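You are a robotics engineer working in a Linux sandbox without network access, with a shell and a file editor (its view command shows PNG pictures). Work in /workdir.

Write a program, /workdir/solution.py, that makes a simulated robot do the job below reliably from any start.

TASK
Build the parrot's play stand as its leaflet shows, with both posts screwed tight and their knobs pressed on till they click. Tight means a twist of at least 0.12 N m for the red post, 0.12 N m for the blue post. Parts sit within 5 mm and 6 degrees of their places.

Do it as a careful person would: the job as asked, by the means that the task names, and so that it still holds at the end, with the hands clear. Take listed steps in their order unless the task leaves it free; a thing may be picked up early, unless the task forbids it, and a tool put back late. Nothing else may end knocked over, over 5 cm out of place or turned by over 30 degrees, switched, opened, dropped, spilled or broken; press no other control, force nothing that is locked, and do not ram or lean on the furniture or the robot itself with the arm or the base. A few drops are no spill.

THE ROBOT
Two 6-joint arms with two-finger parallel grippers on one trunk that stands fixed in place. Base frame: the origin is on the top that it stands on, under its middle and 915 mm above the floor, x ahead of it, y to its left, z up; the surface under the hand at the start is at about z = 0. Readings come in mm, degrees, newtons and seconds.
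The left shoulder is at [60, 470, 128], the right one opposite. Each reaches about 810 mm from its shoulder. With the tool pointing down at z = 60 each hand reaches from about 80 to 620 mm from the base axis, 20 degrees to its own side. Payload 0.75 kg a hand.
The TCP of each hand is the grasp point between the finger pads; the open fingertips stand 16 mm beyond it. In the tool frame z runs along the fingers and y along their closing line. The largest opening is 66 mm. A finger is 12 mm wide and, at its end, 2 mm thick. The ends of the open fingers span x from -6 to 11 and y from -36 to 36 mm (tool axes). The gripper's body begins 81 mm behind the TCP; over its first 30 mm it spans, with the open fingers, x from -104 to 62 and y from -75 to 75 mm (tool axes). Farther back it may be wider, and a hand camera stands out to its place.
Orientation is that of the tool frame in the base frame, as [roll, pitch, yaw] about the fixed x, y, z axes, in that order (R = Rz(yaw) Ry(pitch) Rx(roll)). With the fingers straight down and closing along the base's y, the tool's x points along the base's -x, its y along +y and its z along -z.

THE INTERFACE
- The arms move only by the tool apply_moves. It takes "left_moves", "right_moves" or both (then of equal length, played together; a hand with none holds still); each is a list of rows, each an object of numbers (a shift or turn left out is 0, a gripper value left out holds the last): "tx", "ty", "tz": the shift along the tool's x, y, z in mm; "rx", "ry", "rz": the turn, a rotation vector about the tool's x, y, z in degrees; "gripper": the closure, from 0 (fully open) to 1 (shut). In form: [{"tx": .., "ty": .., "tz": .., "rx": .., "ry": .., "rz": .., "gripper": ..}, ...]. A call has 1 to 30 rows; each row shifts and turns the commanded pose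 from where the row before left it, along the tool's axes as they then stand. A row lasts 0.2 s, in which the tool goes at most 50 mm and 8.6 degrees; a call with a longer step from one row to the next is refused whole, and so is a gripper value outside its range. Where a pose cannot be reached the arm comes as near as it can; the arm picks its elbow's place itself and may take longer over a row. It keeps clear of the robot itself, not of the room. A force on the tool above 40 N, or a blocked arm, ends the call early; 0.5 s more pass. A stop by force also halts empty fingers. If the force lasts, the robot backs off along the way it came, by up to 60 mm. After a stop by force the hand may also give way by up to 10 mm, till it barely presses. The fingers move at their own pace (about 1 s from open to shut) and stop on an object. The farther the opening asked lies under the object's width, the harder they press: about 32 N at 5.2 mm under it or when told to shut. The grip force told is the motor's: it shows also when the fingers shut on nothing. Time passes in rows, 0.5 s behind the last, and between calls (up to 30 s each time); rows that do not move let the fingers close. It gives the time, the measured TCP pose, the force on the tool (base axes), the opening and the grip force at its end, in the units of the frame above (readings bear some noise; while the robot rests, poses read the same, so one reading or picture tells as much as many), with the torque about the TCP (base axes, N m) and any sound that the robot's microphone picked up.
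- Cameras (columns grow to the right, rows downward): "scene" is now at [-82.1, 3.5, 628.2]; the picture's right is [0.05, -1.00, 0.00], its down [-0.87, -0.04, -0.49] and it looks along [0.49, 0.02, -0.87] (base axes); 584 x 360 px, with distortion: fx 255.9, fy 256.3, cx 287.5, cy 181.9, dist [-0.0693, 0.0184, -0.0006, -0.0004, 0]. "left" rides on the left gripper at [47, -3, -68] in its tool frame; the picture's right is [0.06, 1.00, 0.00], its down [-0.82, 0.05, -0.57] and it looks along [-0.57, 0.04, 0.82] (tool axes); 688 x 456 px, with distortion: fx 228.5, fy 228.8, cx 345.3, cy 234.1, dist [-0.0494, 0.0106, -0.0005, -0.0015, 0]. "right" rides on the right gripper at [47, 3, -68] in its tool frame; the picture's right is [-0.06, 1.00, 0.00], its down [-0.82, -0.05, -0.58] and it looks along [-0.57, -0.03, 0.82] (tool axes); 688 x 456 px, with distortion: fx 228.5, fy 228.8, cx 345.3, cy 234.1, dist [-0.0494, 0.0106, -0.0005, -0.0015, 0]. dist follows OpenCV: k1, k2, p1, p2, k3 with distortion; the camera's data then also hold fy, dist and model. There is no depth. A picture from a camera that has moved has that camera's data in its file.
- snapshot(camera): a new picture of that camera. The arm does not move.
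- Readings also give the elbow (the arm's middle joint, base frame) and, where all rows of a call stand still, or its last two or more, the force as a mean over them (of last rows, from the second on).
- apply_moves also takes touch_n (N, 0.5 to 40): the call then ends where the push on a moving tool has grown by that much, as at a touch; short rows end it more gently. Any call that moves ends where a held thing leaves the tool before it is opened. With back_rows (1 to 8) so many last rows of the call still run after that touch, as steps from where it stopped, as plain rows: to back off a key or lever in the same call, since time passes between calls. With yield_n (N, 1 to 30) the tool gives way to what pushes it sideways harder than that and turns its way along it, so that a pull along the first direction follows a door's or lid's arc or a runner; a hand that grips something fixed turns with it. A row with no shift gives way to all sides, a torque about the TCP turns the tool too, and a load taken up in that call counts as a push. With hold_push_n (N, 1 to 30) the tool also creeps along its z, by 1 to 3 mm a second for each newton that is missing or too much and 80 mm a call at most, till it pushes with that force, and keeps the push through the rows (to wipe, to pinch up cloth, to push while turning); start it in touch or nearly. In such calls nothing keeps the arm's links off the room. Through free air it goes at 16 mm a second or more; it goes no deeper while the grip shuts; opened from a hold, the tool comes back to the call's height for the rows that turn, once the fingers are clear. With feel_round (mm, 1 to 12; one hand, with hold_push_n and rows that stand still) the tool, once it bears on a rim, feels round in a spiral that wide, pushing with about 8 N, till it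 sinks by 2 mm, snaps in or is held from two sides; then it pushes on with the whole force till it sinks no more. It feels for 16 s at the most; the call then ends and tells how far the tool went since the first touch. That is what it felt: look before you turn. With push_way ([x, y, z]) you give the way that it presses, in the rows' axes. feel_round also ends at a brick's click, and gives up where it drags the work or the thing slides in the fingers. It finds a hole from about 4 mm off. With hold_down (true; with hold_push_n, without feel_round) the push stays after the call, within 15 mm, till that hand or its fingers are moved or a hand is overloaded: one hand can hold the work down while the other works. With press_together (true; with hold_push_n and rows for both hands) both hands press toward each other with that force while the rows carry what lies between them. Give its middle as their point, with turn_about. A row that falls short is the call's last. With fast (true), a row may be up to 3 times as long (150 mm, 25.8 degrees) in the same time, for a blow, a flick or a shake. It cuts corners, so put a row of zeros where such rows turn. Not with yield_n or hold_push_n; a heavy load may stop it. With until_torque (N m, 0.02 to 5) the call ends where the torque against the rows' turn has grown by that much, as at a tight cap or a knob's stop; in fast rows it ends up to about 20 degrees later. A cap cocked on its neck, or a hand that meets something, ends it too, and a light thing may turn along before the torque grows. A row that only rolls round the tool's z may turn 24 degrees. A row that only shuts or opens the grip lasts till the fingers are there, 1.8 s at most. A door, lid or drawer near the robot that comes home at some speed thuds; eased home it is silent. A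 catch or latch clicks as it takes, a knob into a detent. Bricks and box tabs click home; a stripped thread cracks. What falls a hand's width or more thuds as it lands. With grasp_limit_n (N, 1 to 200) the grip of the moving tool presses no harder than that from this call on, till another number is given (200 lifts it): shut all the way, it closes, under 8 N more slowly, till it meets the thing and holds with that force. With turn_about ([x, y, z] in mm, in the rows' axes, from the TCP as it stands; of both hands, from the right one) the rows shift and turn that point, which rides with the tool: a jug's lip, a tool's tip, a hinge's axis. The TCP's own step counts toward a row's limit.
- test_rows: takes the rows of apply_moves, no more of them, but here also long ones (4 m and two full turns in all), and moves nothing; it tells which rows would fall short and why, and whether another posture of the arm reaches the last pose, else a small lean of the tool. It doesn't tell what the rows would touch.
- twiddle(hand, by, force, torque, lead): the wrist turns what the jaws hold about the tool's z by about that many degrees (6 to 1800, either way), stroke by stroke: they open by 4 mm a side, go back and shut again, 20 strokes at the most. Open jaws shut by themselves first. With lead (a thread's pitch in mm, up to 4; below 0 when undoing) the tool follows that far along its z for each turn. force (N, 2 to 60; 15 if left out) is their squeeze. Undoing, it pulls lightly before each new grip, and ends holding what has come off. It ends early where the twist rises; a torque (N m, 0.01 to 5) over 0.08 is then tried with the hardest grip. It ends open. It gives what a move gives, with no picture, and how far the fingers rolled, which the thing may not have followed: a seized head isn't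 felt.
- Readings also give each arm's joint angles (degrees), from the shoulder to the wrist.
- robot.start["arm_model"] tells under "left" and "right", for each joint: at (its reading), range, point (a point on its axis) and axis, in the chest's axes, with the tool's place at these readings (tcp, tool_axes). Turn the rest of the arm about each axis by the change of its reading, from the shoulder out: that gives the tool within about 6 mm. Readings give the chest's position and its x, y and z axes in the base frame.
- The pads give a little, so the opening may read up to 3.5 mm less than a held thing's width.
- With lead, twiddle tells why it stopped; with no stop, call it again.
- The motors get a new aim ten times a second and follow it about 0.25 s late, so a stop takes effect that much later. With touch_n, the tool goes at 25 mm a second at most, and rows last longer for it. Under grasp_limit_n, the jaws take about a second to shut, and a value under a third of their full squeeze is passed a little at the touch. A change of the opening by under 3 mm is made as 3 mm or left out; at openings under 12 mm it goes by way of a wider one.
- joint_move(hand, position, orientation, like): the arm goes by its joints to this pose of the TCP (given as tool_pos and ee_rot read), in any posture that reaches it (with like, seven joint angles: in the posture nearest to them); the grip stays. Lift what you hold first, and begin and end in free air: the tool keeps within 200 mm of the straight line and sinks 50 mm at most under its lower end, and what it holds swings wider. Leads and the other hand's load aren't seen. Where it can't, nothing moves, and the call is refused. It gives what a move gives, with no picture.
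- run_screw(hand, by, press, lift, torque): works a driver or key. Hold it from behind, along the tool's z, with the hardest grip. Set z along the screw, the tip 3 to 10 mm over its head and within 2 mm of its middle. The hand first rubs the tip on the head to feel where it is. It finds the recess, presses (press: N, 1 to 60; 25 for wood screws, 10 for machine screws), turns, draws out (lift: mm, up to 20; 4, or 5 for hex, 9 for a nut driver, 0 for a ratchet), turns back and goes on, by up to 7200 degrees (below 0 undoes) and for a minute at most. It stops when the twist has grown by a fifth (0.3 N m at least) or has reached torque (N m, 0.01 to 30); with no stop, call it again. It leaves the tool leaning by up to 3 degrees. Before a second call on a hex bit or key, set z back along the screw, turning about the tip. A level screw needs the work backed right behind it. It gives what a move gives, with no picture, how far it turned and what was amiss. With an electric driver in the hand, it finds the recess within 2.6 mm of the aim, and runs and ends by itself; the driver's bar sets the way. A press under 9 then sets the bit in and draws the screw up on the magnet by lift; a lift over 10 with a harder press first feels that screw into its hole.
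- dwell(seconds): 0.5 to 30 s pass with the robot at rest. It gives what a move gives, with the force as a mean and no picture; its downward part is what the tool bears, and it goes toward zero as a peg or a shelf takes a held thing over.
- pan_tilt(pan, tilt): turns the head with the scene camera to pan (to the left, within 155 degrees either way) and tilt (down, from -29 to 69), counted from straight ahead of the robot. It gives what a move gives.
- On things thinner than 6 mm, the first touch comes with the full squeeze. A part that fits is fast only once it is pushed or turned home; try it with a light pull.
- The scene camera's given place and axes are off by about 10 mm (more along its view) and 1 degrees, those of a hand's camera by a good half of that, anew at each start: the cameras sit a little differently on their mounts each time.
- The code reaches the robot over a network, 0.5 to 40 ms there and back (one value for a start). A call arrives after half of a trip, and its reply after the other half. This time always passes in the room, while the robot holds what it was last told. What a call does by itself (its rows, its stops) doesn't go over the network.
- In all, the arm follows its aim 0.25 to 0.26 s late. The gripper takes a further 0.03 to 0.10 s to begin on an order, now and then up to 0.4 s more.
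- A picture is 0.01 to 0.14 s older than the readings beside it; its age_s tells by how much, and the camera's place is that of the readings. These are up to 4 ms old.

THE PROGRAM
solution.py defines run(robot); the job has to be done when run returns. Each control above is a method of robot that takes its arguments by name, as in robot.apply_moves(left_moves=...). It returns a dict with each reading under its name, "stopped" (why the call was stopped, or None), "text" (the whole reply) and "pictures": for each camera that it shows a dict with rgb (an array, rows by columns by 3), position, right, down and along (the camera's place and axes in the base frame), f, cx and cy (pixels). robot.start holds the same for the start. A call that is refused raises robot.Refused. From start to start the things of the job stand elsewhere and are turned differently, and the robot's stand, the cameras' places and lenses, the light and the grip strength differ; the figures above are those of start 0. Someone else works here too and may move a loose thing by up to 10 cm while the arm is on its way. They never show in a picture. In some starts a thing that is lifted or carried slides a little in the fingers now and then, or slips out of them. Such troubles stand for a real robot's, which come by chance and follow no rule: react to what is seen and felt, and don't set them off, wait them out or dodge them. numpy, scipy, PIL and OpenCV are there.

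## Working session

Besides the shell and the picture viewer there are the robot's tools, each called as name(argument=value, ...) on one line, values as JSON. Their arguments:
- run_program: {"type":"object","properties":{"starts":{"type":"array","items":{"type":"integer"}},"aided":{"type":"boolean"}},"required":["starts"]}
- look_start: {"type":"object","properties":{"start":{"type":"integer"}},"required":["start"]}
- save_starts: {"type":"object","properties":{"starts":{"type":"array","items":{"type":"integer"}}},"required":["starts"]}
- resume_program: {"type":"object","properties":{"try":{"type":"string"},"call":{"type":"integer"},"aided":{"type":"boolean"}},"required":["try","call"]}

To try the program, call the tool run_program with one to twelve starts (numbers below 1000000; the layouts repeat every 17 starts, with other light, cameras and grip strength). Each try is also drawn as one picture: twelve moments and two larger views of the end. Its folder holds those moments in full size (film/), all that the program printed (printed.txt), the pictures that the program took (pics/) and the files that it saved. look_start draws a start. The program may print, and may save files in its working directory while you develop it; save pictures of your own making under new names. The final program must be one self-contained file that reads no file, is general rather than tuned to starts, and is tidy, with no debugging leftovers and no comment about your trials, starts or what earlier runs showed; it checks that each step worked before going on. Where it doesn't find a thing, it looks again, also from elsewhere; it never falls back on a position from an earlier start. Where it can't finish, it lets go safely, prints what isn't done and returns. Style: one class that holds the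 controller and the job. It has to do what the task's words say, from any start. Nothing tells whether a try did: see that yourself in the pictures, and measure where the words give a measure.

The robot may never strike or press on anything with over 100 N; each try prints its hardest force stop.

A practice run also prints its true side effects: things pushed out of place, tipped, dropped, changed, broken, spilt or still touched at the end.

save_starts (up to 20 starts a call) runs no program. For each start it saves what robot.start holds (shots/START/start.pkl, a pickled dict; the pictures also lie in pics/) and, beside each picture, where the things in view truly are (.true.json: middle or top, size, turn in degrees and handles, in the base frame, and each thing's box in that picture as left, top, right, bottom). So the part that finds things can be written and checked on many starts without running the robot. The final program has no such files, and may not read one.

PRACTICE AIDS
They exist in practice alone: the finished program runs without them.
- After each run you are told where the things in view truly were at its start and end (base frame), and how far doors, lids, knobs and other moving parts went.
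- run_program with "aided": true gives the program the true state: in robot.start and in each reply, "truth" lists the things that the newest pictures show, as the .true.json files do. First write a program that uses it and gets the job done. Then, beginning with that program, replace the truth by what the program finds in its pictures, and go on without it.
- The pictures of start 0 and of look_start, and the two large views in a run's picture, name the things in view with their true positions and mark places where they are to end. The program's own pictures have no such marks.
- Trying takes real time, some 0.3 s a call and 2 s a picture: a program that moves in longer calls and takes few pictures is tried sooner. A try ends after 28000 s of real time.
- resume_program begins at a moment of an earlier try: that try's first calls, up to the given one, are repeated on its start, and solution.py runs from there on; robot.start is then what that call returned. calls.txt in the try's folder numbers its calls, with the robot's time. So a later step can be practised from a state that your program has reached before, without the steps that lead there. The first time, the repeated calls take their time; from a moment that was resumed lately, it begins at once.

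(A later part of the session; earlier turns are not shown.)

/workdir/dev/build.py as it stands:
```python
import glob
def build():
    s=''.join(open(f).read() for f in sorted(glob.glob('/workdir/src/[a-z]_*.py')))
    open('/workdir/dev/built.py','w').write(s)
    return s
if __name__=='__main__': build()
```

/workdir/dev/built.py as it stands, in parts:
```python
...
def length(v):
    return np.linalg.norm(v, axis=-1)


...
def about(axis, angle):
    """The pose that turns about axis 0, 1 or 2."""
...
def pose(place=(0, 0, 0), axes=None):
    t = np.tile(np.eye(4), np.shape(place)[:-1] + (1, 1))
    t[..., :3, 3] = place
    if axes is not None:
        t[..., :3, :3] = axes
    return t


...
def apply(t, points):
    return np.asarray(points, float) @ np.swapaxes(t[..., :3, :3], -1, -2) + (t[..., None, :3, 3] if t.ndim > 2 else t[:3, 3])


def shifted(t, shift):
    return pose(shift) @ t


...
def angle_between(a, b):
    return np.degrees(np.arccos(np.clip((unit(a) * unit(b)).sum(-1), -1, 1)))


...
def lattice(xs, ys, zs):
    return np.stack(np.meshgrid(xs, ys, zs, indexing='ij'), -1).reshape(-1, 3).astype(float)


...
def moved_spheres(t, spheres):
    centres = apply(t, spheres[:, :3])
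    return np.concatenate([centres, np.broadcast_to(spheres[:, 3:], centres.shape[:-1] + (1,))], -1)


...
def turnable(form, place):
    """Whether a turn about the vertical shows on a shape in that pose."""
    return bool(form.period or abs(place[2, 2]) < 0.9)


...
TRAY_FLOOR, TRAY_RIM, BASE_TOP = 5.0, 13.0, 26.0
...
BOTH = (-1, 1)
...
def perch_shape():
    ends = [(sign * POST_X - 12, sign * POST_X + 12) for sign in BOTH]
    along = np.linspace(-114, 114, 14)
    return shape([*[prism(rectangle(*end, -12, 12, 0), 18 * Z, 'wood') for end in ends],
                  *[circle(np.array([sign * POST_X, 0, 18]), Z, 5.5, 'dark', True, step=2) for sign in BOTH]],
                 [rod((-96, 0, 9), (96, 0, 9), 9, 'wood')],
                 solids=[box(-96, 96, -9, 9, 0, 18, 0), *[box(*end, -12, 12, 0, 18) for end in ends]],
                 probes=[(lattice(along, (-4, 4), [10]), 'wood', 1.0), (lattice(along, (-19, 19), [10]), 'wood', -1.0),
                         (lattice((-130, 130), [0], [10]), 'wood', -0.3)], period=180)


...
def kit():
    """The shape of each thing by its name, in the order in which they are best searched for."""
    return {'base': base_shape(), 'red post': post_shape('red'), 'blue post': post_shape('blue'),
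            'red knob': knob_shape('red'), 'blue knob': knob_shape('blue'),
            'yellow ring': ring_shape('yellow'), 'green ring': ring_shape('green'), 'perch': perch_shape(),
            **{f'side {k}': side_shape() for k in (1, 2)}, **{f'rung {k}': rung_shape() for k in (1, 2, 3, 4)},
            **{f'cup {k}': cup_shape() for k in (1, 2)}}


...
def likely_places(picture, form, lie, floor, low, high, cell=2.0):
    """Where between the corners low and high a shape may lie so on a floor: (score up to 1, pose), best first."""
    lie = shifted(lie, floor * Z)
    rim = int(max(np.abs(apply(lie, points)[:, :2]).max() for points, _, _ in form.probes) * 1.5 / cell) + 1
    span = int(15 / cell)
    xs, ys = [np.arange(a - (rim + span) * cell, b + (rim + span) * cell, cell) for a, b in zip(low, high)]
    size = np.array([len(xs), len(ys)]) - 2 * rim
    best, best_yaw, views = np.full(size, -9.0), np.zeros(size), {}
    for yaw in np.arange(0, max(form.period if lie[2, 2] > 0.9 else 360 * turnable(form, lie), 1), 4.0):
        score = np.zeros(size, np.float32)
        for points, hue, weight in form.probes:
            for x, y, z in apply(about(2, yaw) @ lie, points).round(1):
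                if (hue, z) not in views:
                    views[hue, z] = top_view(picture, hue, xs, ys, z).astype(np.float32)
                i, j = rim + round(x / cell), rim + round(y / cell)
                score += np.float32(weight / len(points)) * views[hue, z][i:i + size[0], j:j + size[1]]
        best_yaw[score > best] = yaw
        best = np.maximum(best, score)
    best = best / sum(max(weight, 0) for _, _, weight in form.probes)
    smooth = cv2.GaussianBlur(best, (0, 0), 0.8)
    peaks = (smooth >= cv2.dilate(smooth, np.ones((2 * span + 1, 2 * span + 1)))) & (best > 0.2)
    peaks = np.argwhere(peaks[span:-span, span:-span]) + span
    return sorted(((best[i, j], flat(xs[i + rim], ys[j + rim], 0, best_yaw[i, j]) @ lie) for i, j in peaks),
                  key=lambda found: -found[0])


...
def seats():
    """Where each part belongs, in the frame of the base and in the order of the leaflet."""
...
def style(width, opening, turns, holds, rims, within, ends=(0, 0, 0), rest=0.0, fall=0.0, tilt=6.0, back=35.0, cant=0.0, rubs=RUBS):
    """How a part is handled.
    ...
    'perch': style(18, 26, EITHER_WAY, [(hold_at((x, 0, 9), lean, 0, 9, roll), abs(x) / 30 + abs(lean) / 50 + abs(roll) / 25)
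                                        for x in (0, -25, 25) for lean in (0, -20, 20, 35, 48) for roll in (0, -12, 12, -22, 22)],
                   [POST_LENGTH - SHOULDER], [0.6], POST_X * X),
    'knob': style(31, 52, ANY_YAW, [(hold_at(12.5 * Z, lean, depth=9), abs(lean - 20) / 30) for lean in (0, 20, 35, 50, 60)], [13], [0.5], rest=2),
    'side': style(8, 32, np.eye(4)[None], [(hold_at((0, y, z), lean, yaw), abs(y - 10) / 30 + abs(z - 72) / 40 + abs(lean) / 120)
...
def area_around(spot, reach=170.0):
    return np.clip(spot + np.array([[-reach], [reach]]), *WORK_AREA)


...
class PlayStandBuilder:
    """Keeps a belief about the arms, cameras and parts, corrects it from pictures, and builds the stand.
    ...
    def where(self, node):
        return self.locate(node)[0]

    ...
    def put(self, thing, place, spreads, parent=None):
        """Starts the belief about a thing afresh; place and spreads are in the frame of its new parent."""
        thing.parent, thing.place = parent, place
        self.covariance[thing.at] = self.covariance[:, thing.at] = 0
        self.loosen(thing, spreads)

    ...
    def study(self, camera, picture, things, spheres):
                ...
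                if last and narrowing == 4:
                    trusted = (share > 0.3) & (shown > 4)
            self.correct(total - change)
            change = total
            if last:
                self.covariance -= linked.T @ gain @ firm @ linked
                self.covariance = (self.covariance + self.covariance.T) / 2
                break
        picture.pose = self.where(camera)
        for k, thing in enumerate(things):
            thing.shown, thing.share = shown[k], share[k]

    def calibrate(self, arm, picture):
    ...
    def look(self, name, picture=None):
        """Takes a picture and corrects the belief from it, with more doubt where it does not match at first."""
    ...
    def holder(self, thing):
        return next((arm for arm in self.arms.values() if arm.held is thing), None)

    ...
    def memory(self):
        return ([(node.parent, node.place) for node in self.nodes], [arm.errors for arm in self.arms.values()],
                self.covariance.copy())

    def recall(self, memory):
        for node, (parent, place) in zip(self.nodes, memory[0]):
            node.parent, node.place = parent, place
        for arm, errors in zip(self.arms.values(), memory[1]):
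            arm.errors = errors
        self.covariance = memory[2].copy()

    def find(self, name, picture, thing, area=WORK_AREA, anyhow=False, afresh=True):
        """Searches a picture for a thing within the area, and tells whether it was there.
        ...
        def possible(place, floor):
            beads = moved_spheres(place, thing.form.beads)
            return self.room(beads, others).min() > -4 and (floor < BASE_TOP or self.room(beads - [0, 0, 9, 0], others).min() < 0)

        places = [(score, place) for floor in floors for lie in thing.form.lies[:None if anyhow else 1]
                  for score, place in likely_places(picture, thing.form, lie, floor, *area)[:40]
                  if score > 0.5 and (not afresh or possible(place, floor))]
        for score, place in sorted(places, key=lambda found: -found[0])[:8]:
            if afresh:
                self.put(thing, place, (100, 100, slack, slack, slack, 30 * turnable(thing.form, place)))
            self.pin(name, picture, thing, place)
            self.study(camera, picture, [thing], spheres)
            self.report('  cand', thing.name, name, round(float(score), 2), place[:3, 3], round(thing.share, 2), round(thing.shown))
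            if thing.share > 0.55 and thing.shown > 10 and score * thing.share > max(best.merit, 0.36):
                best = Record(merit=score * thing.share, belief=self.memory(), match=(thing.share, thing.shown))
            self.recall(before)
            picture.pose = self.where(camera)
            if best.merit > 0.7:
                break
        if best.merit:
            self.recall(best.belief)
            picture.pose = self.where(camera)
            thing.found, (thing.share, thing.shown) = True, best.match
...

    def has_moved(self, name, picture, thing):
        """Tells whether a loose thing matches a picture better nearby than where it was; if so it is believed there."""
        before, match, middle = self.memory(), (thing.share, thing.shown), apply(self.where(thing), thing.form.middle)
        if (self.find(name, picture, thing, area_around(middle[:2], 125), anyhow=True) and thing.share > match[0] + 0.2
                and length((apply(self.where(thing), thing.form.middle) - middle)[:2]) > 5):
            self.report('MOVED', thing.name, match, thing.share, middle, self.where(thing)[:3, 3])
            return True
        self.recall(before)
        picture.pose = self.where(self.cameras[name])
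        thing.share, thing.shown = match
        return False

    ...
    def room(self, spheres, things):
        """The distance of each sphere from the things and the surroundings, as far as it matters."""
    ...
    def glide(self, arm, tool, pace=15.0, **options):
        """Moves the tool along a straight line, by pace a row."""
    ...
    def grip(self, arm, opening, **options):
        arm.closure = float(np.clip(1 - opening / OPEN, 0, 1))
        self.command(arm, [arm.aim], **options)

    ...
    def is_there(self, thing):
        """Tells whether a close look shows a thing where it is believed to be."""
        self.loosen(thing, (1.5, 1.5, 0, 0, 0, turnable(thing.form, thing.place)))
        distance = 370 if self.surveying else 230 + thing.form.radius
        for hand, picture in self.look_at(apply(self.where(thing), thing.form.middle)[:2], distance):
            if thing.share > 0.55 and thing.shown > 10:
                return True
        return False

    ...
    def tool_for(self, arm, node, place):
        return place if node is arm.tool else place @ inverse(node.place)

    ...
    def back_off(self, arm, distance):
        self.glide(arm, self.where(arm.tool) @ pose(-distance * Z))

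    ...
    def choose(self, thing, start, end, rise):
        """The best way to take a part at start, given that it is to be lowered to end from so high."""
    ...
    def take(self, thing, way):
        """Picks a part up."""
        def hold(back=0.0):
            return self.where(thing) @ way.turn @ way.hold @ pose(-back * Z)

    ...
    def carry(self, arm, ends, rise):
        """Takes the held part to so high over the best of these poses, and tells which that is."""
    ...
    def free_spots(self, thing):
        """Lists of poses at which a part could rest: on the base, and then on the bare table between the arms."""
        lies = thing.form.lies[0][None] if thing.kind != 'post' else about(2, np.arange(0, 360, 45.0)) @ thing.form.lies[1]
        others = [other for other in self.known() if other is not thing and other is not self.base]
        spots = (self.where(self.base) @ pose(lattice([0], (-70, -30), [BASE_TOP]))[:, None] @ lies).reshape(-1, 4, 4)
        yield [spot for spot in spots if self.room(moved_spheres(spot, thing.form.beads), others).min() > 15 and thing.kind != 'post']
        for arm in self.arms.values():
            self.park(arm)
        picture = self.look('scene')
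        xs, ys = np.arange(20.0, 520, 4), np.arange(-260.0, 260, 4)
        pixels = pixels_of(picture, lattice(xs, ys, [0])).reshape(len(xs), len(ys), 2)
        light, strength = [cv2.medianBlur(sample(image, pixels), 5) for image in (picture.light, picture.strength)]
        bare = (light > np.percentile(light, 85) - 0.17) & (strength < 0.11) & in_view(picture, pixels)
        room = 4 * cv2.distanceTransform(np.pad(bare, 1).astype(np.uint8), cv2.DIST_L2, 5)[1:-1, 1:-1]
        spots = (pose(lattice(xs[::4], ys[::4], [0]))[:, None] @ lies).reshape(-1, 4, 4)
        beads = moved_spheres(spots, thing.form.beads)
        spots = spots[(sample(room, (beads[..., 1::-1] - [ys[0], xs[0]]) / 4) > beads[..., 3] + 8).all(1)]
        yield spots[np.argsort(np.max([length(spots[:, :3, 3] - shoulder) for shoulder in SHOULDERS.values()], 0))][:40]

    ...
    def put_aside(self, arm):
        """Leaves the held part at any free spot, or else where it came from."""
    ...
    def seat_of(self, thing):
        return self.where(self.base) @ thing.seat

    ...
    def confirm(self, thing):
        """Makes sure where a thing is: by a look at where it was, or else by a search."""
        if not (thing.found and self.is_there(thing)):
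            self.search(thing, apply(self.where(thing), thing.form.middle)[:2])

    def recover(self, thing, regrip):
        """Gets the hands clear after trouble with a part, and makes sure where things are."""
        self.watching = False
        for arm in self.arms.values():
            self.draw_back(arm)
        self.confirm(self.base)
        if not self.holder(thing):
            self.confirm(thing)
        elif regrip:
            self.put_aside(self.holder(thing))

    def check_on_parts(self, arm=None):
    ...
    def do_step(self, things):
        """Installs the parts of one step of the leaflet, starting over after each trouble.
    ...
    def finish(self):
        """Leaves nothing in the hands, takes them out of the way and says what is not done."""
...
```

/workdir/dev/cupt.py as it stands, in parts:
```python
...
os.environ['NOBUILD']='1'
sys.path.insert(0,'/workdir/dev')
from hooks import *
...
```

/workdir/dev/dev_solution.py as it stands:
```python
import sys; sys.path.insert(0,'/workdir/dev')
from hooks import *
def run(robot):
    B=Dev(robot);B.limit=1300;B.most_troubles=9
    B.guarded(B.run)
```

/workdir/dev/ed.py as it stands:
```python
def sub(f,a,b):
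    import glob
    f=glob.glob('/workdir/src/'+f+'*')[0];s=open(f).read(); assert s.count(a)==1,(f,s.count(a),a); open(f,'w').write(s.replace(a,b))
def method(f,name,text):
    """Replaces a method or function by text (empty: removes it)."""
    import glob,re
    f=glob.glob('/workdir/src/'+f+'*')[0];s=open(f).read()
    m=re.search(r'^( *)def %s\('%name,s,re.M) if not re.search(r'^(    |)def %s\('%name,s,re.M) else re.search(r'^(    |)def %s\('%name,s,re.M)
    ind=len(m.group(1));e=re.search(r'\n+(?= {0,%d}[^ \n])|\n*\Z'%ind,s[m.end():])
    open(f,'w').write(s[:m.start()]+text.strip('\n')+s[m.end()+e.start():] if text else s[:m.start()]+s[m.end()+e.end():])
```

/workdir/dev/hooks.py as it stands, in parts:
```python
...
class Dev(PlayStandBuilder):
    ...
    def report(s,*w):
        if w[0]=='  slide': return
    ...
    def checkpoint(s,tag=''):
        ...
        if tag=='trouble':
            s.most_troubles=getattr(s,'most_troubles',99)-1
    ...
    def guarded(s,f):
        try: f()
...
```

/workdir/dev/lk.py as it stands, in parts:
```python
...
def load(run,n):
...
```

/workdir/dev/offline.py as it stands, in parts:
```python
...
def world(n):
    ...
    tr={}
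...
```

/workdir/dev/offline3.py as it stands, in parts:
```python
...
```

```bash
cd /workdir; python3 - <<'E'
import sys; sys.path.insert(0,'dev')
from ed import *
sub('c_',"(lattice((-130, 130), [0], [10]), 'wood', -0.3)], period=180)","(lattice((-130, 130), [0], [10]), 'wood', -0.3)], period=180,\n                 falls=[pose((0, 9, 12)) @ about(0, 90)])")
sub('e_',"""for x in (0, -25, 25) for lean in (0, -20, 20, 35, 48) for roll in (0, -12, 12, -22, 22)],
""","""for x in (0, -25, 25) for lean in (0, -20, 20, 35, 48)
                                        for roll in (0, -12, 12, -22, 22, -58, 58, -68, 68, -78, 78, -90, 90)],
""")
E
python3 dev/build.py
cat > dev/t2.py <<'E'
import sys; sys.path.insert(0,'dev')
from offline import *
for n in (0,2,4,7,12):
    B=world(n)
    for t in B.things.values(): t.found=True;t.home=B.where(t)
    for name in ('red post','blue post','yellow ring','green ring'): B.put(B.things[name],seats()[name],np.zeros(6),B.base)
    t=B.things['perch'];P=B.where(t)
    for flip in (0,180):
        B.put(t,P@about(2,flip)@t.form.lies[1],np.zeros(6));t0=time.time()
        w=B.choose(t,B.where(t),B.seat_of(t),t.style.rise)
        print(n,flip,round(w.cost,1),(w.arm.hand,w.hold[:3,3].round(),w.hold[:3,2].round(2)) if w.cost<99 else '',round(time.time()-t0,1))
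E
python3 dev/t2.py
```

```text
0 0 2.9 ('left', array([ 2.,  8., 14.]), array([ 0.  , -0.85, -0.53])) 0.2
0 180 3.3 ('left', array([ 2., -8., 14.]), array([ 0.  ,  0.85, -0.53])) 0.1
2 0 5.0 ('right', array([ 5., -7., 11.]), array([-0.34,  0.92, -0.2 ])) 0.2
2 180 4.6 ('left', array([-1., -9., 12.]), array([ 0.34,  0.87, -0.35])) 0.1
4 0 3.4 ('left', array([ 2.,  8., 14.]), array([ 0.  , -0.85, -0.53])) 0.2
4 180 4.2 ('left', array([ 2., -9., 11.]), array([ 0.  ,  0.98, -0.21])) 0.1
7 0 3.9 ('right', array([ 2.,  8., 14.]), array([ 0.  , -0.85, -0.53])) 0.2
7 180 4.7 ('left', array([-1., -9., 12.]), array([ 0.34,  0.87, -0.35])) 0.1
12 0 4.2 ('left', array([2., 9., 9.]), array([ 0., -1., -0.])) 0.2
12 180 4.0 ('left', array([ 2., -8., 14.]), array([ 0.  ,  0.85, -0.53])) 0.1
```

```bash
cd /workdir; cat > solution.py <<'E'
import sys; sys.path.insert(0,'/workdir/dev')
from hooks import *
def tip(B):
    t=B.things['perch'];P=B.where(t);best=None
    ends=[shifted(P@pose(9*Z)@about(0,s*68)@pose(-9*Z),h*Z) for h in (8,14,20) for s in BOTH]
    ways=[B.choose(t,P,e,25) for e in ends];k=int(np.argmin([w.cost+0.5*(i//2) for i,w in enumerate(ways)]))
    B.report('tip',[round(w.cost,1) for w in ways])
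    w=ways[k];B.take(t,w);arm=w.arm
    ends=ends[k]@t.style.turns;e=ends[B.carry(arm,ends,25)]
    B.glide(arm,B.tool_for(arm,t,e),4.0,free=False)
    arm.held=None;B.put(t,e,np.zeros(6));B.grip(arm,50);B.back_off(arm,40);t.found=False
    B.checkpoint('tipped')
def run(robot):
    B=Dev(robot,'/workdir/runs/059_start80/cp/273.pkl');B.limit=560;B.most_troubles=4
    for a in B.arms.values(): a.taken=None
    B.guarded(lambda:(tip(B),B.do_step([B.things['perch']]),B.finish()))
E
```

```text
(no output)
```

resume_program(try="059_start80", call=273, aided=true)

```text
start 80: the program ran to its end; ended at 686 s after 249 calls; force stops 0; side effects: none; picture: runs/061_start80/film.png
truly, at the start (base frame, mm): play stand base middle [225.0, -79.0, 18.0], turned 7.0 degrees; ladder side middle [334.0, -352.0, 72.0], turned 9.0 degrees; ladder side middle [393.0, -343.0, 72.0], turned 9.0 degrees; ladder rung middle [227.0, -315.0, 12.0], turned -81.0 degrees; ladder rung middle [236.0, -374.0, 12.0], turned -81.0 degrees; ladder rung middle [246.0, -433.0, 12.0], turned -81.0 degrees; ladder rung middle [256.0, -493.0, 12.0], turned -81.0 degrees; treat cup middle [151.0, 290.0, 22.0], turned -91.0 degrees; treat cup middle [149.0, 200.0, 22.0], turned -91.0 degrees; yellow chew ring middle [393.0, -464.0, 13.0], turned -81.0 degrees; green chew ring middle [232.0, 164.0, 13.0], turned -91.0 degrees; perch middle [235.0, 102.0, 14.0], turned -1.0 degrees; red post middle [324.0, 287.0, 111.0], turned -91.0 degrees; red knob middle [236.0, 299.0, 18.0], turned -91.0 degrees; blue post middle [323.0, 212.0, 111.0], turned -91.0 degrees; blue knob middle [235.0, 237.0, 18.0], turned -91.0 degrees
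truly, at the end (base frame, mm): play stand base middle [222.0, -79.0, 18.0], turned 8.0 degrees; ladder side middle [334.0, -352.0, 72.0], turned 9.0 degrees; ladder side middle [393.0, -343.0, 72.0], turned 9.0 degrees; ladder rung middle [227.0, -315.0, 12.0], turned -81.0 degrees; ladder rung middle [236.0, -374.0, 12.0], turned -81.0 degrees; ladder rung middle [246.0, -433.0, 12.0], turned -81.0 degrees; ladder rung middle [256.0, -493.0, 12.0], turned -81.0 degrees; treat cup middle [151.0, 290.0, 22.0], turned -91.0 degrees; treat cup middle [150.0, 200.0, 22.0], turned -91.0 degrees; yellow chew ring middle [105.0, -24.0, 34.0], turned -30.0 degrees; green chew ring middle [319.0, 8.0, 34.0], turned 67.0 degrees; perch middle [214.0, -111.0, 47.0], turned -172.0 degrees; red post middle [105.0, -23.0, 115.0], turned -160.0 degrees; red knob middle [236.0, 298.0, 18.0], turned -91.0 degrees; blue post middle [319.0, 7.0, 115.0], turned -87.0 degrees; blue knob middle [235.0, 236.0, 18.0], turned -91.0 degrees
Trouble with the perch: the perch is not where it was
Trouble with the perch: the perch does not go in
Trouble with the perch: the left arm finds no clear way
Trouble with the perch: the perch is not where it was
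untimeError('trouble limit')
                           ^^^^^^^^^^^^^^^^^^^^^^^^^^^^^^^^^^^
RuntimeError: trouble limit
```

```bash
cd /workdir; grep -v "  look\|  miss" runs/061_start80/out.txt | cut -c1-150 | head -70
```

```text
 273   360 tip [np.float64(5.2), inf, np.float64(8.8), inf, np.float64(8.0), inf]
 277   373 scene bb:80/335 rk:100/11 bk:0/0 pp:64/113 s1:88/78 s2:90/74 r1:73/45 r2:86/44 r3:71/44 r4:75/44 c1:78/38 c2:90/45
 278   373 left bb:91/297 rk:0/0 bk:94/35 pp:83/123 s1:33/3 s2:0/0 r1:68/90 r2:87/74 r3:83/48 r4:70/17 c1:92/14 c2:0/0
 280   375 at hand 0.83 150.58
 287   380 gripped perch 16.3 30.0
 289   382 in hand [-1.77 -0.02  2.65  0.8  -0.09  0.01]
 292   391 slid [-0.19  0.04  0.31  0.04 -0.14  0.05] 0.97 117.8
 294   393    TRUTH perch [233. 108.  17.] 178.0 90
 295   396 CHECKPOINT tipped real 56
 302   412   cand perch left 1.0 [237.79 107.23   2.5 ] 0.68 178
 302   412   cand perch left 0.57 [129.79 -60.77  26.  ] 0.02 120
 302   412   cand perch left 0.53 [217.79  35.23  26.  ] 0.37 172
 302   412   cand perch left 0.52 [195.79  33.23  26.  ] 0.38 176
 305   414 scene bb:80/335 rk:100/19 bk:100/18 pp:46/116 s1:87/78 s2:90/74 r1:74/45 r2:84/44 r3:74/44 r4:75/44 c1:84/45 c2:78/45
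 305   414 way perch 1.0 left [ 2.5   1.87 17.8 ]
 307   417 scene bb:79/335 rk:100/19 bk:100/18 pp:54/102 s1:87/78 s2:90/74 r1:75/45 r2:79/44 r3:71/44 r4:75/44 c1:87/45 c2:78/44
 308   417 left bb:95/296 rk:100/23 bk:91/49 pp:50/167 s1:88/45 s2:89/64 r1:48/45 r2:65/25 r3:0/0 r4:0/0 c1:87/39 c2:0/0
 310   419 at hand 0.45 165.33
 310   419   cand perch left 0.93 [261.43 105.99   2.5 ] 0.75 183
 310   419   cand perch left 0.93 [279.43 103.99   2.5 ] 0.5 220
 310   419   cand perch left 0.54 [353.43  99.99   2.5 ] 0.09 201
 310   419 MOVED perch (np.float64(0.44754700207173603), np.float64(165.32591069280014)) 0.75 [234.43 108.99  20.08] [260.87 105.84   1.85]
 310   419 TROUBLE the perch is not where it was
 310   419 CHECKPOINT trouble real 84
 318   435 scene bb:81/335 rk:100/19 bk:100/18 pp:45/109 s1:86/78 s2:90/74 r1:78/45 r2:82/44 r3:75/44 r4:75/44 c1:83/45 c2:79/44
 318   435 way perch 1.63 left [ 2.5   1.87 17.8 ]
 320   439 scene bb:81/335 rk:100/19 bk:100/18 pp:40/94 s1:87/78 s2:90/74 r1:76/45 r2:84/44 r3:72/44 r4:76/44 c1:82/45 c2:77/44
 321   439 left bb:94/257 rk:54/11 bk:89/49 pp:69/168 s1:88/17 s2:81/21 r1:0/0 r2:0/0 r3:0/0 r4:0/0 c1:0/0 c2:0/0
 323   441 at hand 0.76 163.45
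 330   446 gripped perch 16.3 29.6
 332   448 in hand [ 0.92  0.36  0.26  0.72 -2.7   0.32]
 334   452 slid [ 0.11  0.    0.14  0.18 -0.06  0.01] 0.6 140.66
 334   452 CHECKPOINT hover real 125
 337   456   aim [-1.57 -4.   -1.58 -4.22  0.35 -1.35 12.01] 4.51
 340   458   aim [-1.29 -1.89 -1.15 -2.97 -0.18 -0.31  8.26] 3.18
 343   460   aim [ 0.3   0.82  0.34  0.44  0.95 -0.49  2.88] 0.88
 346   462 rim [ 0.68 -1.49  0.71 -2.04  0.55  1.27 -2.47] -0.23
 349   466 rim [ 0.93 -1.15  0.64 -1.38  1.22  3.31 -6.18] -0.3
 352   471 rim [ 3.11 -0.44  2.47  0.95  1.79  4.   -7.43] -0.42
 355   475 rim [ 0.13  0.39 -0.74  0.64  2.13  5.36 -9.16] 0.31
 358   477   aim [ 1.49 -2.54  0.42 -2.08  1.97  5.46 14.42] 2.94
 361   479   aim [ 0.84 -2.78  0.94 -3.58  0.1  -0.17 14.75] 3.7
 364   481   aim [-0.22 -0.15 -0.24 -0.02  1.87  0.47  4.16] 0.27
 367   483   aim [-0.32 -1.1  -0.3  -1.25  0.17  0.16  4.47] 1.29
 370   484 rim [ 1.38  0.09  1.28 -0.39  1.51  2.4  -4.87] -0.76
 373   489 rim [ 1.21 -1.06  0.84 -1.4   1.18  3.73 -7.02] -0.33
 376   493 rim [ 0.44  0.86 -0.41  0.94  1.8   5.33 -9.44] 0.07
 379   495   aim [ 0.5   0.47 -0.54  0.64  2.13  5.6  12.69] 0.84
 382   497   aim [ 0.86 -1.55  0.93 -2.13  0.18  0.11 13.33] 2.33
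 385   498   aim [-0.55  0.59 -0.62  0.99  1.94  0.87  2.38] 1.17
 388   500   aim [ 1.35 -1.51  1.33 -1.32 -0.06 -0.1   6.71] 2.03
 391   502   aim [ 0.29 -0.93  0.32 -1.16  0.02  0.21  5.97] 1.21
 394   503 rim [-10.    -1.08 -10.12  -1.46   1.08   2.4   -2.75] 1.47
 397   505   aim [-14.19  -4.57 -14.38  -4.65   1.57   2.58   8.63] 15.11
 400   507   aim [-0.11 -0.3  -0.01 -1.01  0.31  0.01  8.47] 1.01
 403   509 rim [-0.76  0.18 -0.73 -0.1   0.93  0.37  3.06] 3.52
 406   513 rim [-0.09 -2.73 -0.04 -3.09  0.65  0.27  3.02] 3.36
 409   517 rim [-0.01 -2.23  0.08 -2.92  0.89  0.17  2.8 ] 2.9
 412   522 rim [ 0.13 -1.78  0.21 -2.37  1.12  0.17  3.05] 3.1
 415   524   aim [ 2.37 -1.91  2.44 -2.5   1.52  0.3   6.64] 3.5
 418   525   aim [-1.53 -2.4  -1.45 -3.02 -0.2   0.04  3.77] 3.35
 421   527   aim [-1.29 -0.19 -1.27 -0.36  0.57 -0.13  3.7 ] 1.32
 424   529 rim [-0.44 -0.15 -0.4  -0.49  0.46  0.02  3.12] 3.2
 427   533 rim [ 0.38 -1.99  0.38 -1.96  0.57  0.14  3.06] 3.17
 430   537 rim [ 0.   -1.93 -0.01 -1.86  0.87  0.17  3.11] 3.21
 433   541 rim [-0.36 -1.6  -0.33 -1.79  0.97  0.17  3.06] 3.15
 436   543   aim [-2.46  0.35 -2.35 -0.48  1.37  0.13  3.66] 2.48
 439   544   aim [-0.14 -0.11 -0.05 -0.82  1.21 -0.23  3.16] 0.82
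 442   546 rim [ 0.06  0.09  0.08 -0.04  1.02  0.11  3.17] 3.21
 445   550 rim [ 0.69 -1.48  0.6  -0.79  1.11  0.15  3.13] 3.13
```

```bash
cd /workdir; cat dev/lk.py; grep -v "  look\|  miss" runs/061_start80/out.txt | cut -c1-150 | tail -32; ls runs/061_start80/lk | sort -n | tr '\n' ' '
```

```text
from core import *
import hooks
def load(run,n):
    d=pickle.load(open('/workdir/runs/%s/lk/%d.pkl'%(run,n),'rb'))
    B=PlayStandBuilder.__new__(PlayStandBuilder);B.__dict__.update(d['state'])
    for k,f in kit().items(): B.things[k].form=f;B.things[k].__dict__.setdefault('home',pose(-99*Z))
    p=develop(d['pic']);p.free=np.unpackbits(d['free'])[:p.free.size].reshape(p.free.shape);name=B.lastname
    p.pose=B.where(B.cameras[name]);B.report=lambda *w:print(*w)
    return B,p,name,d
 522   686 Traceback (most recent call last):
  File "/workdir/dev/built.py", line 2009, in do_step
    self.install(thing, troubles)
    ~~~~~~~~~~~~^^^^^^^^^^^^^^^^^
  File "/workdir/dev/built.py", line 1991, in install
    self.fetch(thing)
    ~~~~~~~~~~^^^^^^^
  File "/workdir/dev/built.py", line 1785, in fetch
    return self.take(thing, way)
           ~~~~~~~~~^^^^^^^^^^^^
  File "/workdir/dev/built.py", line 1593, in take
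    raise Trouble(f'the {thing.name} is not where it was')
built.Trouble: the perch is not where it was

During handling of the above exception, another exception occurred:

Traceback (most recent call last):
  File "/workdir/dev/hooks.py", line 71, in guarded
    try: f()
         ~^^
  File "solution.py", line 16, in <lambda>
    B.guarded(lambda:(tip(B),B.do_step([B.things['perch']]),B.finish()))
                             ~~~~~~~~~^^^^^^^^^^^^^^^^^^^^^
  File "/workdir/dev/built.py", line 2013, in do_step
    self.checkpoint('trouble')
    ~~~~~~~~~~~~~~~^^^^^^^^^^^
  File "/workdir/dev/hooks.py", line 51, in checkpoint
    if s.most_troubles<=0: raise RuntimeError('trouble limit')
                           ^^^^^^^^^^^^^^^^^^^^^^^^^^^^^^^^^^^
RuntimeError: trouble limit

 522   686 END real 525
277.pkl 278.pkl 280.pkl 282.pkl 284.pkl 286.pkl 289.pkl 292.pkl 298.pkl 302.pkl 304.pkl 305.pkl 307.pkl 308.pkl 310.pkl 313.pkl 317.pkl 318.pkl 320.pkl 321.pkl 323.pkl 325.pkl 327.pkl 329.pkl 332.pkl 334.pkl 336.pkl 337.pkl 339.pkl 340.pkl 342.pkl 343.pkl 345.pkl 346.pkl 348.pkl 349.pkl 351.pkl 352.pkl 354.pkl 355.pkl 357.pkl 358.pkl 360.pkl 361.pkl 363.pkl 364.pkl 366.pkl 367.pkl 369.pkl 370.pkl 372.pkl 373.pkl 375.pkl 376.pkl 378.pkl 379.pkl 381.pkl 382.pkl 384.pkl 385.pkl 387.pkl 388.pkl 390.pkl 391.pkl 393.pkl 394.pkl 396.pkl 397.pkl 399.pkl 400.pkl 402.pkl 403.pkl 405.pkl 406.pkl 408.pkl 409.pkl 411.pkl 412.pkl 414.pkl 415.pkl 417.pkl 418.pkl 420.pkl 421.pkl 423.pkl 424.pkl 426.pkl 427.pkl 429.pkl 430.pkl 432.pkl 433.pkl 435.pkl 436.pkl 438.pkl 439.pkl 441.pkl 442.pkl 444.pkl 445.pkl 447.pkl 448.pkl 450.pkl 451.pkl 453.pkl 454.pkl 456.pkl 457.pkl 459.pkl 460.pkl 462.pkl 463.pkl 465.pkl 466.pkl 468.pkl 469.pkl 471.pkl 472.pkl 474.pkl 475.pkl 479.pkl 481.pkl 482.pkl 484.pkl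 488.pkl 489.pkl 496.pkl 498.pkl 502.pkl 503.pkl 506.pkl 509.pkl 512.pkl 513.pkl 516.pkl 519.pkl 522.pkl 
```

```bash
cd /workdir; grep -v "  look\|  miss" runs/061_start80/out.txt | cut -c1-150 | awk '$1>=468 && $1<=522' | head -30; python3 - <<'E'
import sys; sys.path.insert(0,'dev')
from ed import *
sub('d_',"""    rim = int(max(np.abs(apply(lie, points)[:, :2]).max() for points, _, _ in form.probes) * 1.5 / cell) + 1
""","""    probed = shifted(form.lies[0], floor * Z) if lie[0, 0] > 0.9 else lie  # what has rolled over about its x is painted alike
    rim = int(max(np.abs(apply(probed, points)[:, :2]).max() for points, _, _ in form.probes) * 1.5 / cell) + 1
""")
sub('d_',"max(form.period if lie[2, 2] > 0.9 else 360 * turnable(form, lie), 1)","max(form.period if probed[2, 2] > 0.9 else 360, 1)")
sub('d_',"apply(about(2, yaw) @ lie, points).round(1)","apply(about(2, yaw) @ probed, points).round(1)")
sub('f_',"""            if afresh:
                self.put(thing, place, (100""","""            if best.merit > 0.7 and score < best.score:
                break
            if afresh:
                self.put(thing, place, (100""")
sub('f_',"""            picture.pose = self.where(camera)
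            if best.merit > 0.7:
                break
""","""            picture.pose = self.where(camera)
""")
sub('f_',"Record(merit=score * thing.share, belief","Record(merit=score * thing.share, score=score, belief")
E
python3 dev/build.py
cat > dev/t3.py <<'E'
import sys; sys.path.insert(0,'dev')
from lk import *
for run,ns in (('061_start80',(278,280,302,304,308,310,317,321,323,496,498,506,509,512,519,522)),('060_start80',(278,280,294,296,300,302,318,320,326))):
  for n in ns:
    try: B,p,name,d=load(run,n)
    except Exception as e: continue
    if name=='scene': continue
    t=B.things['perch'];tr=[u for u in d['truth'] if u['name']=='perch']
    if B.holder(t) or not tr: continue
    PlayStandBuilder.look(B,name,p);o=[]
    B.report=lambda *w:o.append('%.2f z%.0f %.2f/%d'%(w[3],w[4][2],w[5],w[6]))
    t0=time.time();ok=B.find(name,p,t,area_around(np.array(tr[0]['centre'][:2]),125),anyhow=True)
    print(run[:3],n,'true tilt',tr[0]['tilt'],'got',round(angle_between(B.where(t)[:3,2],Z)),(apply(B.where(t),9*Z)-tr[0]['centre']).round(),'|'.join(o[:4]),round(time.time()-t0,1))
E
python3 dev/t3.py
```

```text
 469   573 rim [ 0.92 -1.5   0.9  -1.37  0.05 -0.04  3.16] 3.25
 472   577 rim [ 1.24 -1.38  1.23 -1.36  0.05 -0.04  3.1 ] 3.18
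 475   579 TROUBLE the perch does not go in
 475   579 CHECKPOINT trouble real 418
 481   602 slid [ 0.01 -0.06  0.32  0.17 -0.13 -0.04] 0.5 120.67
 489   608 scene bb:76/208 rk:0/0 bk:0/0 pp:53/69 s1:89/78 s2:84/57 r1:76/45 r2:74/44 r3:61/44 r4:70/44 c1:89/45 c2:72/44
 489   608 way perch 3.18 right [ 2.5  0.  18. ]
 489   608 TROUBLE the left arm finds no clear way
 489   608 CHECKPOINT trouble real 466
 503   640 scene bb:80/290 rk:100/19 bk:100/18 pp:29/108 s1:86/78 s2:88/74 r1:76/45 r2:81/44 r3:64/44 r4:73/44 c1:90/45 c2:76/44
 509   656 DOUBT perch 0.29 True [-1.21  1.43  1.82 -0.02  0.09 -0.02]
 509   656 way perch 0.94 right [ 5.43  0.   16.6 ]
 512   664 scene bb:77/299 rk:100/19 bk:100/18 pp:21/89 s1:89/78 s2:85/43 r1:80/45 r2:77/44 r3:62/44 r4:77/44 c1:89/45 c2:77/44
 513   664 right bb:92/222 rk:0/0 bk:0/0 pp:1/188 s1:0/0 s2:0/0 r1:60/100 r2:65/101 r3:71/25 r4:0/0 c1:0/0 c2:0/0
 519   678 DOUBT perch 0.22 True [-0.07 -0.36  0.08  0.   -0.01 -0.01]
 522   686 at hand 0.34 167.0
 522   686 TROUBLE the perch is not where it was
 522   686 CHECKPOINT trouble real 525
 522   686 Traceback (most recent call last):
 522   686 END real 525
061 278 true tilt 0 got 3 [-23.  -2.  -5.] 0.71 z2 0.61/144|0.71 z2 0.71/131|0.71 z14 0.49/130|0.71 z14 0.64/118 0.4
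061 280 true tilt 0 got 4 [-18.  -2.  -4.] 0.79 z2 0.36/224|0.79 z2 0.50/189|0.79 z2 0.61/169|0.79 z2 0.70/159 0.4
061 302 true tilt 90 got 86 [2. 0. 2.] 1.00 z2 0.64/178|1.00 z14 0.89/169 0.2
061 304 true tilt 90 got 92 [2. 0. 1.] 1.00 z2 0.64/184|1.00 z14 0.97/159 0.2
061 308 true tilt 90 got 88 [21. -1. -4.] 0.93 z2 0.76/179|0.93 z2 0.53/219|0.93 z14 0.78/165|0.93 z14 0.59/188 0.3
061 310 true tilt 90 got 90 [45. -2. -3.] 0.93 z2 0.52/213|0.93 z14 0.59/183 0.3
061 317 true tilt 90 got 93 [2. 0. 1.] 1.00 z2 0.65/191|1.00 z14 0.96/166 0.3
061 321 true tilt 90 got 89 [21. -1. -3.] 0.86 z2 0.81/167|0.86 z2 0.68/180|0.86 z2 0.53/206|0.86 z14 0.81/154 0.4
061 323 true tilt 90 got 5 [30. -2. -7.] 0.86 z2 0.53/204|0.86 z14 0.64/174|0.86 z2 0.62/186|0.86 z14 0.73/167 0.4
061 496 true tilt 90 got 0 [ 11.  -2. -12.]  0.2
061 498 true tilt 90 got 0 [ 11.  -2. -12.]  0.2
061 506 true tilt 90 got 0 [ 10.  -4. -11.]  0.2
061 509 true tilt 90 got 0 [ 10.  -5. -10.]  0.2
061 519 true tilt 90 got 0 [ 10.  -5. -10.]  0.3
061 522 true tilt 90 got 0 [ 9.  2. -9.]  0.2
060 278 true tilt 0 got 4 [15. -2. -6.] 0.93 z2 0.90/175|0.93 z14 0.64/164 0.2
060 280 true tilt 0 got 4 [23. -2. -5.] 0.92 z2 0.52/211|0.92 z14 0.62/174|0.92 z2 0.81/178|0.92 z14 0.68/164 0.3
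060 294 true tilt 0 got 0 [ 2. -0.  0.] 0.98 z2 0.80/174|0.98 z14 0.72/150 0.2
060 296 true tilt 0 got 0 [ 2. -0.  1.] 0.98 z2 0.75/184|0.98 z14 0.62/157 0.2
060 300 true tilt 0 got 2 [15. -1. -7.] 0.93 z2 0.92/175|0.93 z2 0.55/204|0.93 z14 0.74/166|0.93 z14 0.65/176 0.3
060 302 true tilt 0 got 89 [24. -1. -0.] 0.91 z2 0.71/184|0.91 z2 0.54/208|0.91 z14 0.75/163|0.91 z14 0.66/174 0.3
060 318 true tilt 0 got 0 [ 2. -0.  0.] 1.00 z2 0.78/174|1.00 z14 0.69/152 0.2
060 320 true tilt 0 got 0 [ 2. -0.  0.] 1.00 z2 0.75/183|1.00 z14 0.67/159 0.3
060 326 true tilt 0 got 1 [23. -1. -3.] 0.90 z2 0.53/211|0.90 z14 0.60/180|0.89 z2 0.72/181|0.89 z14 0.68/165 0.4
```

```bash
cd /workdir; python3 - <<'E'
import sys; sys.path.insert(0,'dev')
from ed import *
method('f_','has_moved','''
    def has_moved(self, name, picture, thing, better=0.2):
        """Tells whether a loose thing matches a picture so much better nearby, or rolled over; if so it is believed there."""
        before, match, place = self.memory(), (thing.share, thing.shown), self.where(thing)
        middle = apply(place, thing.form.middle)
        if self.find(name, picture, thing, area_around(middle[:2], 125), anyhow=True) and thing.share > match[0] + better:
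            now = self.where(thing)
            if length((apply(now, thing.form.middle) - middle)[:2]) > 5 or angle_between(now[:3, 2], place[:3, 2]) > 45:
                self.report('MOVED', thing.name, match, thing.share, middle, now[:3, 3], now[:3, 2])
                return True
        self.recall(before)
        picture.pose = self.where(self.cameras[name])
        thing.share, thing.shown = match
        return False
''')
sub('h_',"""[:2], distance):
            if thing.share""","""[:2], distance):
            if thing.kind == 'perch' and thing.parent is None and not self.surveying:
                self.has_moved(hand, picture, thing, 0.08)  # on its narrow side it looks much the same
            if thing.share""")
sub('j_',"""        if not self.holder(thing):
            self.confirm(thing)
        elif regrip:
            self.put_aside(self.holder(thing))
""","""        if self.holder(thing) and regrip:
            self.put_aside(self.holder(thing))
        if not self.holder(thing):
            self.confirm(thing)
""")
sub('i_',"""        spots = (self.where(self.base) @ pose(lattice([0], (-70, -30), [BASE_TOP]))[:, None] @ lies).reshape(-1, 4, 4)
        yield [spot for spot in spots if self.room(moved_spheres(spot, thing.form.beads), others).min() > 15 and thing.kind != 'post']
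""","""        spots = (self.where(self.base) @ pose(lattice([0], (-70, -30, 5), [BASE_TOP]))[:, None] @ lies).reshape(-1, 4, 4)
        beads = moved_spheres(shifted(spots, 2 * Z), thing.form.beads)
        yield spots[(self.room(beads, others).min(1) > 15) & (self.room(beads, [self.base]).min(1) > 0) & (thing.kind != 'post')]
""")
E
python3 dev/build.py;  python3 dev/offline3.py 0 2 4 7 12 2>&1 | sed -E 's/\([0-9.]+s\)//g' > /tmp/after2.txt; diff /tmp/after.txt /tmp/after2.txt
cat > solution.py <<'E'
import sys; sys.path.insert(0,'/workdir/dev')
from hooks import *
def run(robot):
    B=Dev(robot,'/workdir/runs/061_start80/cp/295.pkl');B.limit=560;B.most_troubles=4
    B.guarded(lambda:(B.do_step([B.things['perch']]),B.finish()))
E
```

```text
(no output)
```

resume_program(try="061_start80", call=295, aided=true)

```text
start 80: the program ran to its end; ended at 470 s after 53 calls; force stops 0; side effects: none; picture: runs/062_start80/film.png
truly, at the start (base frame, mm): play stand base middle [225.0, -79.0, 18.0], turned 7.0 degrees; ladder side middle [334.0, -352.0, 72.0], turned 9.0 degrees; ladder side middle [393.0, -343.0, 72.0], turned 9.0 degrees; ladder rung middle [227.0, -315.0, 12.0], turned -81.0 degrees; ladder rung middle [236.0, -374.0, 12.0], turned -81.0 degrees; ladder rung middle [246.0, -433.0, 12.0], turned -81.0 degrees; ladder rung middle [256.0, -493.0, 12.0], turned -81.0 degrees; treat cup middle [151.0, 290.0, 22.0], turned -91.0 degrees; treat cup middle [149.0, 200.0, 22.0], turned -91.0 degrees; yellow chew ring middle [393.0, -464.0, 13.0], turned -81.0 degrees; green chew ring middle [232.0, 164.0, 13.0], turned -91.0 degrees; perch middle [235.0, 102.0, 14.0], turned -1.0 degrees; red post middle [324.0, 287.0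, 111.0], turned -91.0 degrees; red knob middle [236.0, 299.0, 18.0], turned -91.0 degrees; blue post middle [323.0, 212.0, 111.0], turned -91.0 degrees; blue knob middle [235.0, 237.0, 18.0], turned -91.0 degrees
truly, at the end (base frame, mm): play stand base middle [222.0, -79.0, 18.0], turned 8.0 degrees; ladder side middle [334.0, -352.0, 72.0], turned 9.0 degrees; ladder side middle [393.0, -343.0, 72.0], turned 9.0 degrees; ladder rung middle [227.0, -315.0, 12.0], turned -81.0 degrees; ladder rung middle [236.0, -374.0, 12.0], turned -81.0 degrees; ladder rung middle [246.0, -433.0, 12.0], turned -81.0 degrees; ladder rung middle [256.0, -493.0, 12.0], turned -81.0 degrees; treat cup middle [151.0, 290.0, 22.0], turned -91.0 degrees; treat cup middle [150.0, 200.0, 22.0], turned -91.0 degrees; yellow chew ring middle [105.0, -24.0, 34.0], turned -30.0 degrees; green chew ring middle [319.0, 8.0, 34.0], turned 67.0 degrees; perch middle [212.0, -7.0, 195.0], turned 8.0 degrees; red post middle [105.0, -23.0, 115.0], turned -160.0 degrees; red knob middle [236.0, 298.0, 18.0], turned -91.0 degrees; blue post middle [319.0, 7.0, 115.0], turned -87.0 degrees; blue knob middle [235.0, 236.0, 18.0], turned -91.0 degrees
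Not done: red knob, blue knob, side 1, side 2, rung 1, rung 2, rung 3, rung 4, cup 1, cup 2
```

```bash
cd /workdir; grep -v "  look\|  miss" runs/062_start80/out.txt | cut -c1-150 | head -50
```

```text
 302   412   cand perch left 1.0 [237.79 107.23   2.5 ] 0.63 178
 302   412   cand perch left 1.0 [237.79 116.23  14.5 ] 0.96 155
 304   414   cand perch left 0.99 [237.57 107.34   2.5 ] 0.66 184
 304   414   cand perch left 0.99 [237.57 116.34  14.5 ] 0.96 159
 305   414 scene bb:80/335 rk:100/19 bk:100/18 pp:67/104 s1:87/78 s2:90/74 r1:77/45 r2:89/44 r3:78/44 r4:69/44 c1:84/45 c2:79/45
 305   414 way perch 3.77 right [ 2.5  -7.63 13.77]
 309   427 scene bb:80/247 rk:100/19 bk:100/18 pp:68/79 s1:0/0 s2:0/0 r1:80/45 r2:83/44 r3:71/41 r4:74/31 c1:89/45 c2:85/44
 310   427 right bb:100/21 rk:100/31 bk:100/37 pp:80/132 s1:0/0 s2:0/0 r1:0/0 r2:0/0 r3:0/0 r4:0/0 c1:0/0 c2:97/20
 312   430 at hand 0.9 155.61
 319   435 gripped perch 16.1 29.6
 321   437 in hand [-0.67 -0.06  0.65  0.18 -0.57 -0.03]
 324   445 slid [-0.03  0.18  1.29 -0.75  0.03  0.04] 0.96 133.25
 324   445 CHECKPOINT hover real 51
 327   450   aim [ 4.13  2.78  4.26  1.5  -0.02  0.58  9.44] 4.98
 330   452   aim [ 0.45 -0.3   0.35 -1.17 -1.04  1.96  6.79] 1.22
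 333   453   aim [-0.92  1.43 -1.12  2.8  -0.2   0.29  6.95] 3.02
 336   455   aim [ 0.83  0.68  0.96 -0.44 -1.02  0.2   4.31] 1.07
 339   456 rim [ 0.59  0.33  0.56  0.39 -2.02  0.67 -5.47] -3.71
 342   459 rim [ 0.04  1.35  0.18  0.24  0.57  0.04 -2.12] -2.05
 346   462 left at [ 0.12  0.62  0.69 -0.1  -0.01 -0.23] 0.97 144.04
 346   462 CHECKPOINT DONE perch real 83
 348   470 END real 89
```

```bash
cd /workdir; python3 - <<'E'
import sys,pickle; sys.path.insert(0,'dev')
from core import *
import hooks,glob
f=sorted(glob.glob('runs/062_start80/lk/*.pkl'))[-1];d=pickle.load(open(f,'rb'));print([u for u in d['truth'] if u['name']=='perch'])
E
cp dev/dev_solution.py solution.py; rm -rf src_062; cp -r src src_062
```

```text
[{'name': 'perch', 'centre': [212.0, -7.0, 195.0], 'size': [240.0, 24.0, 18.0], 'yaw': 8.0, 'tilt': 180, 'foot_top_z': [186.0, 204.0]}]
```

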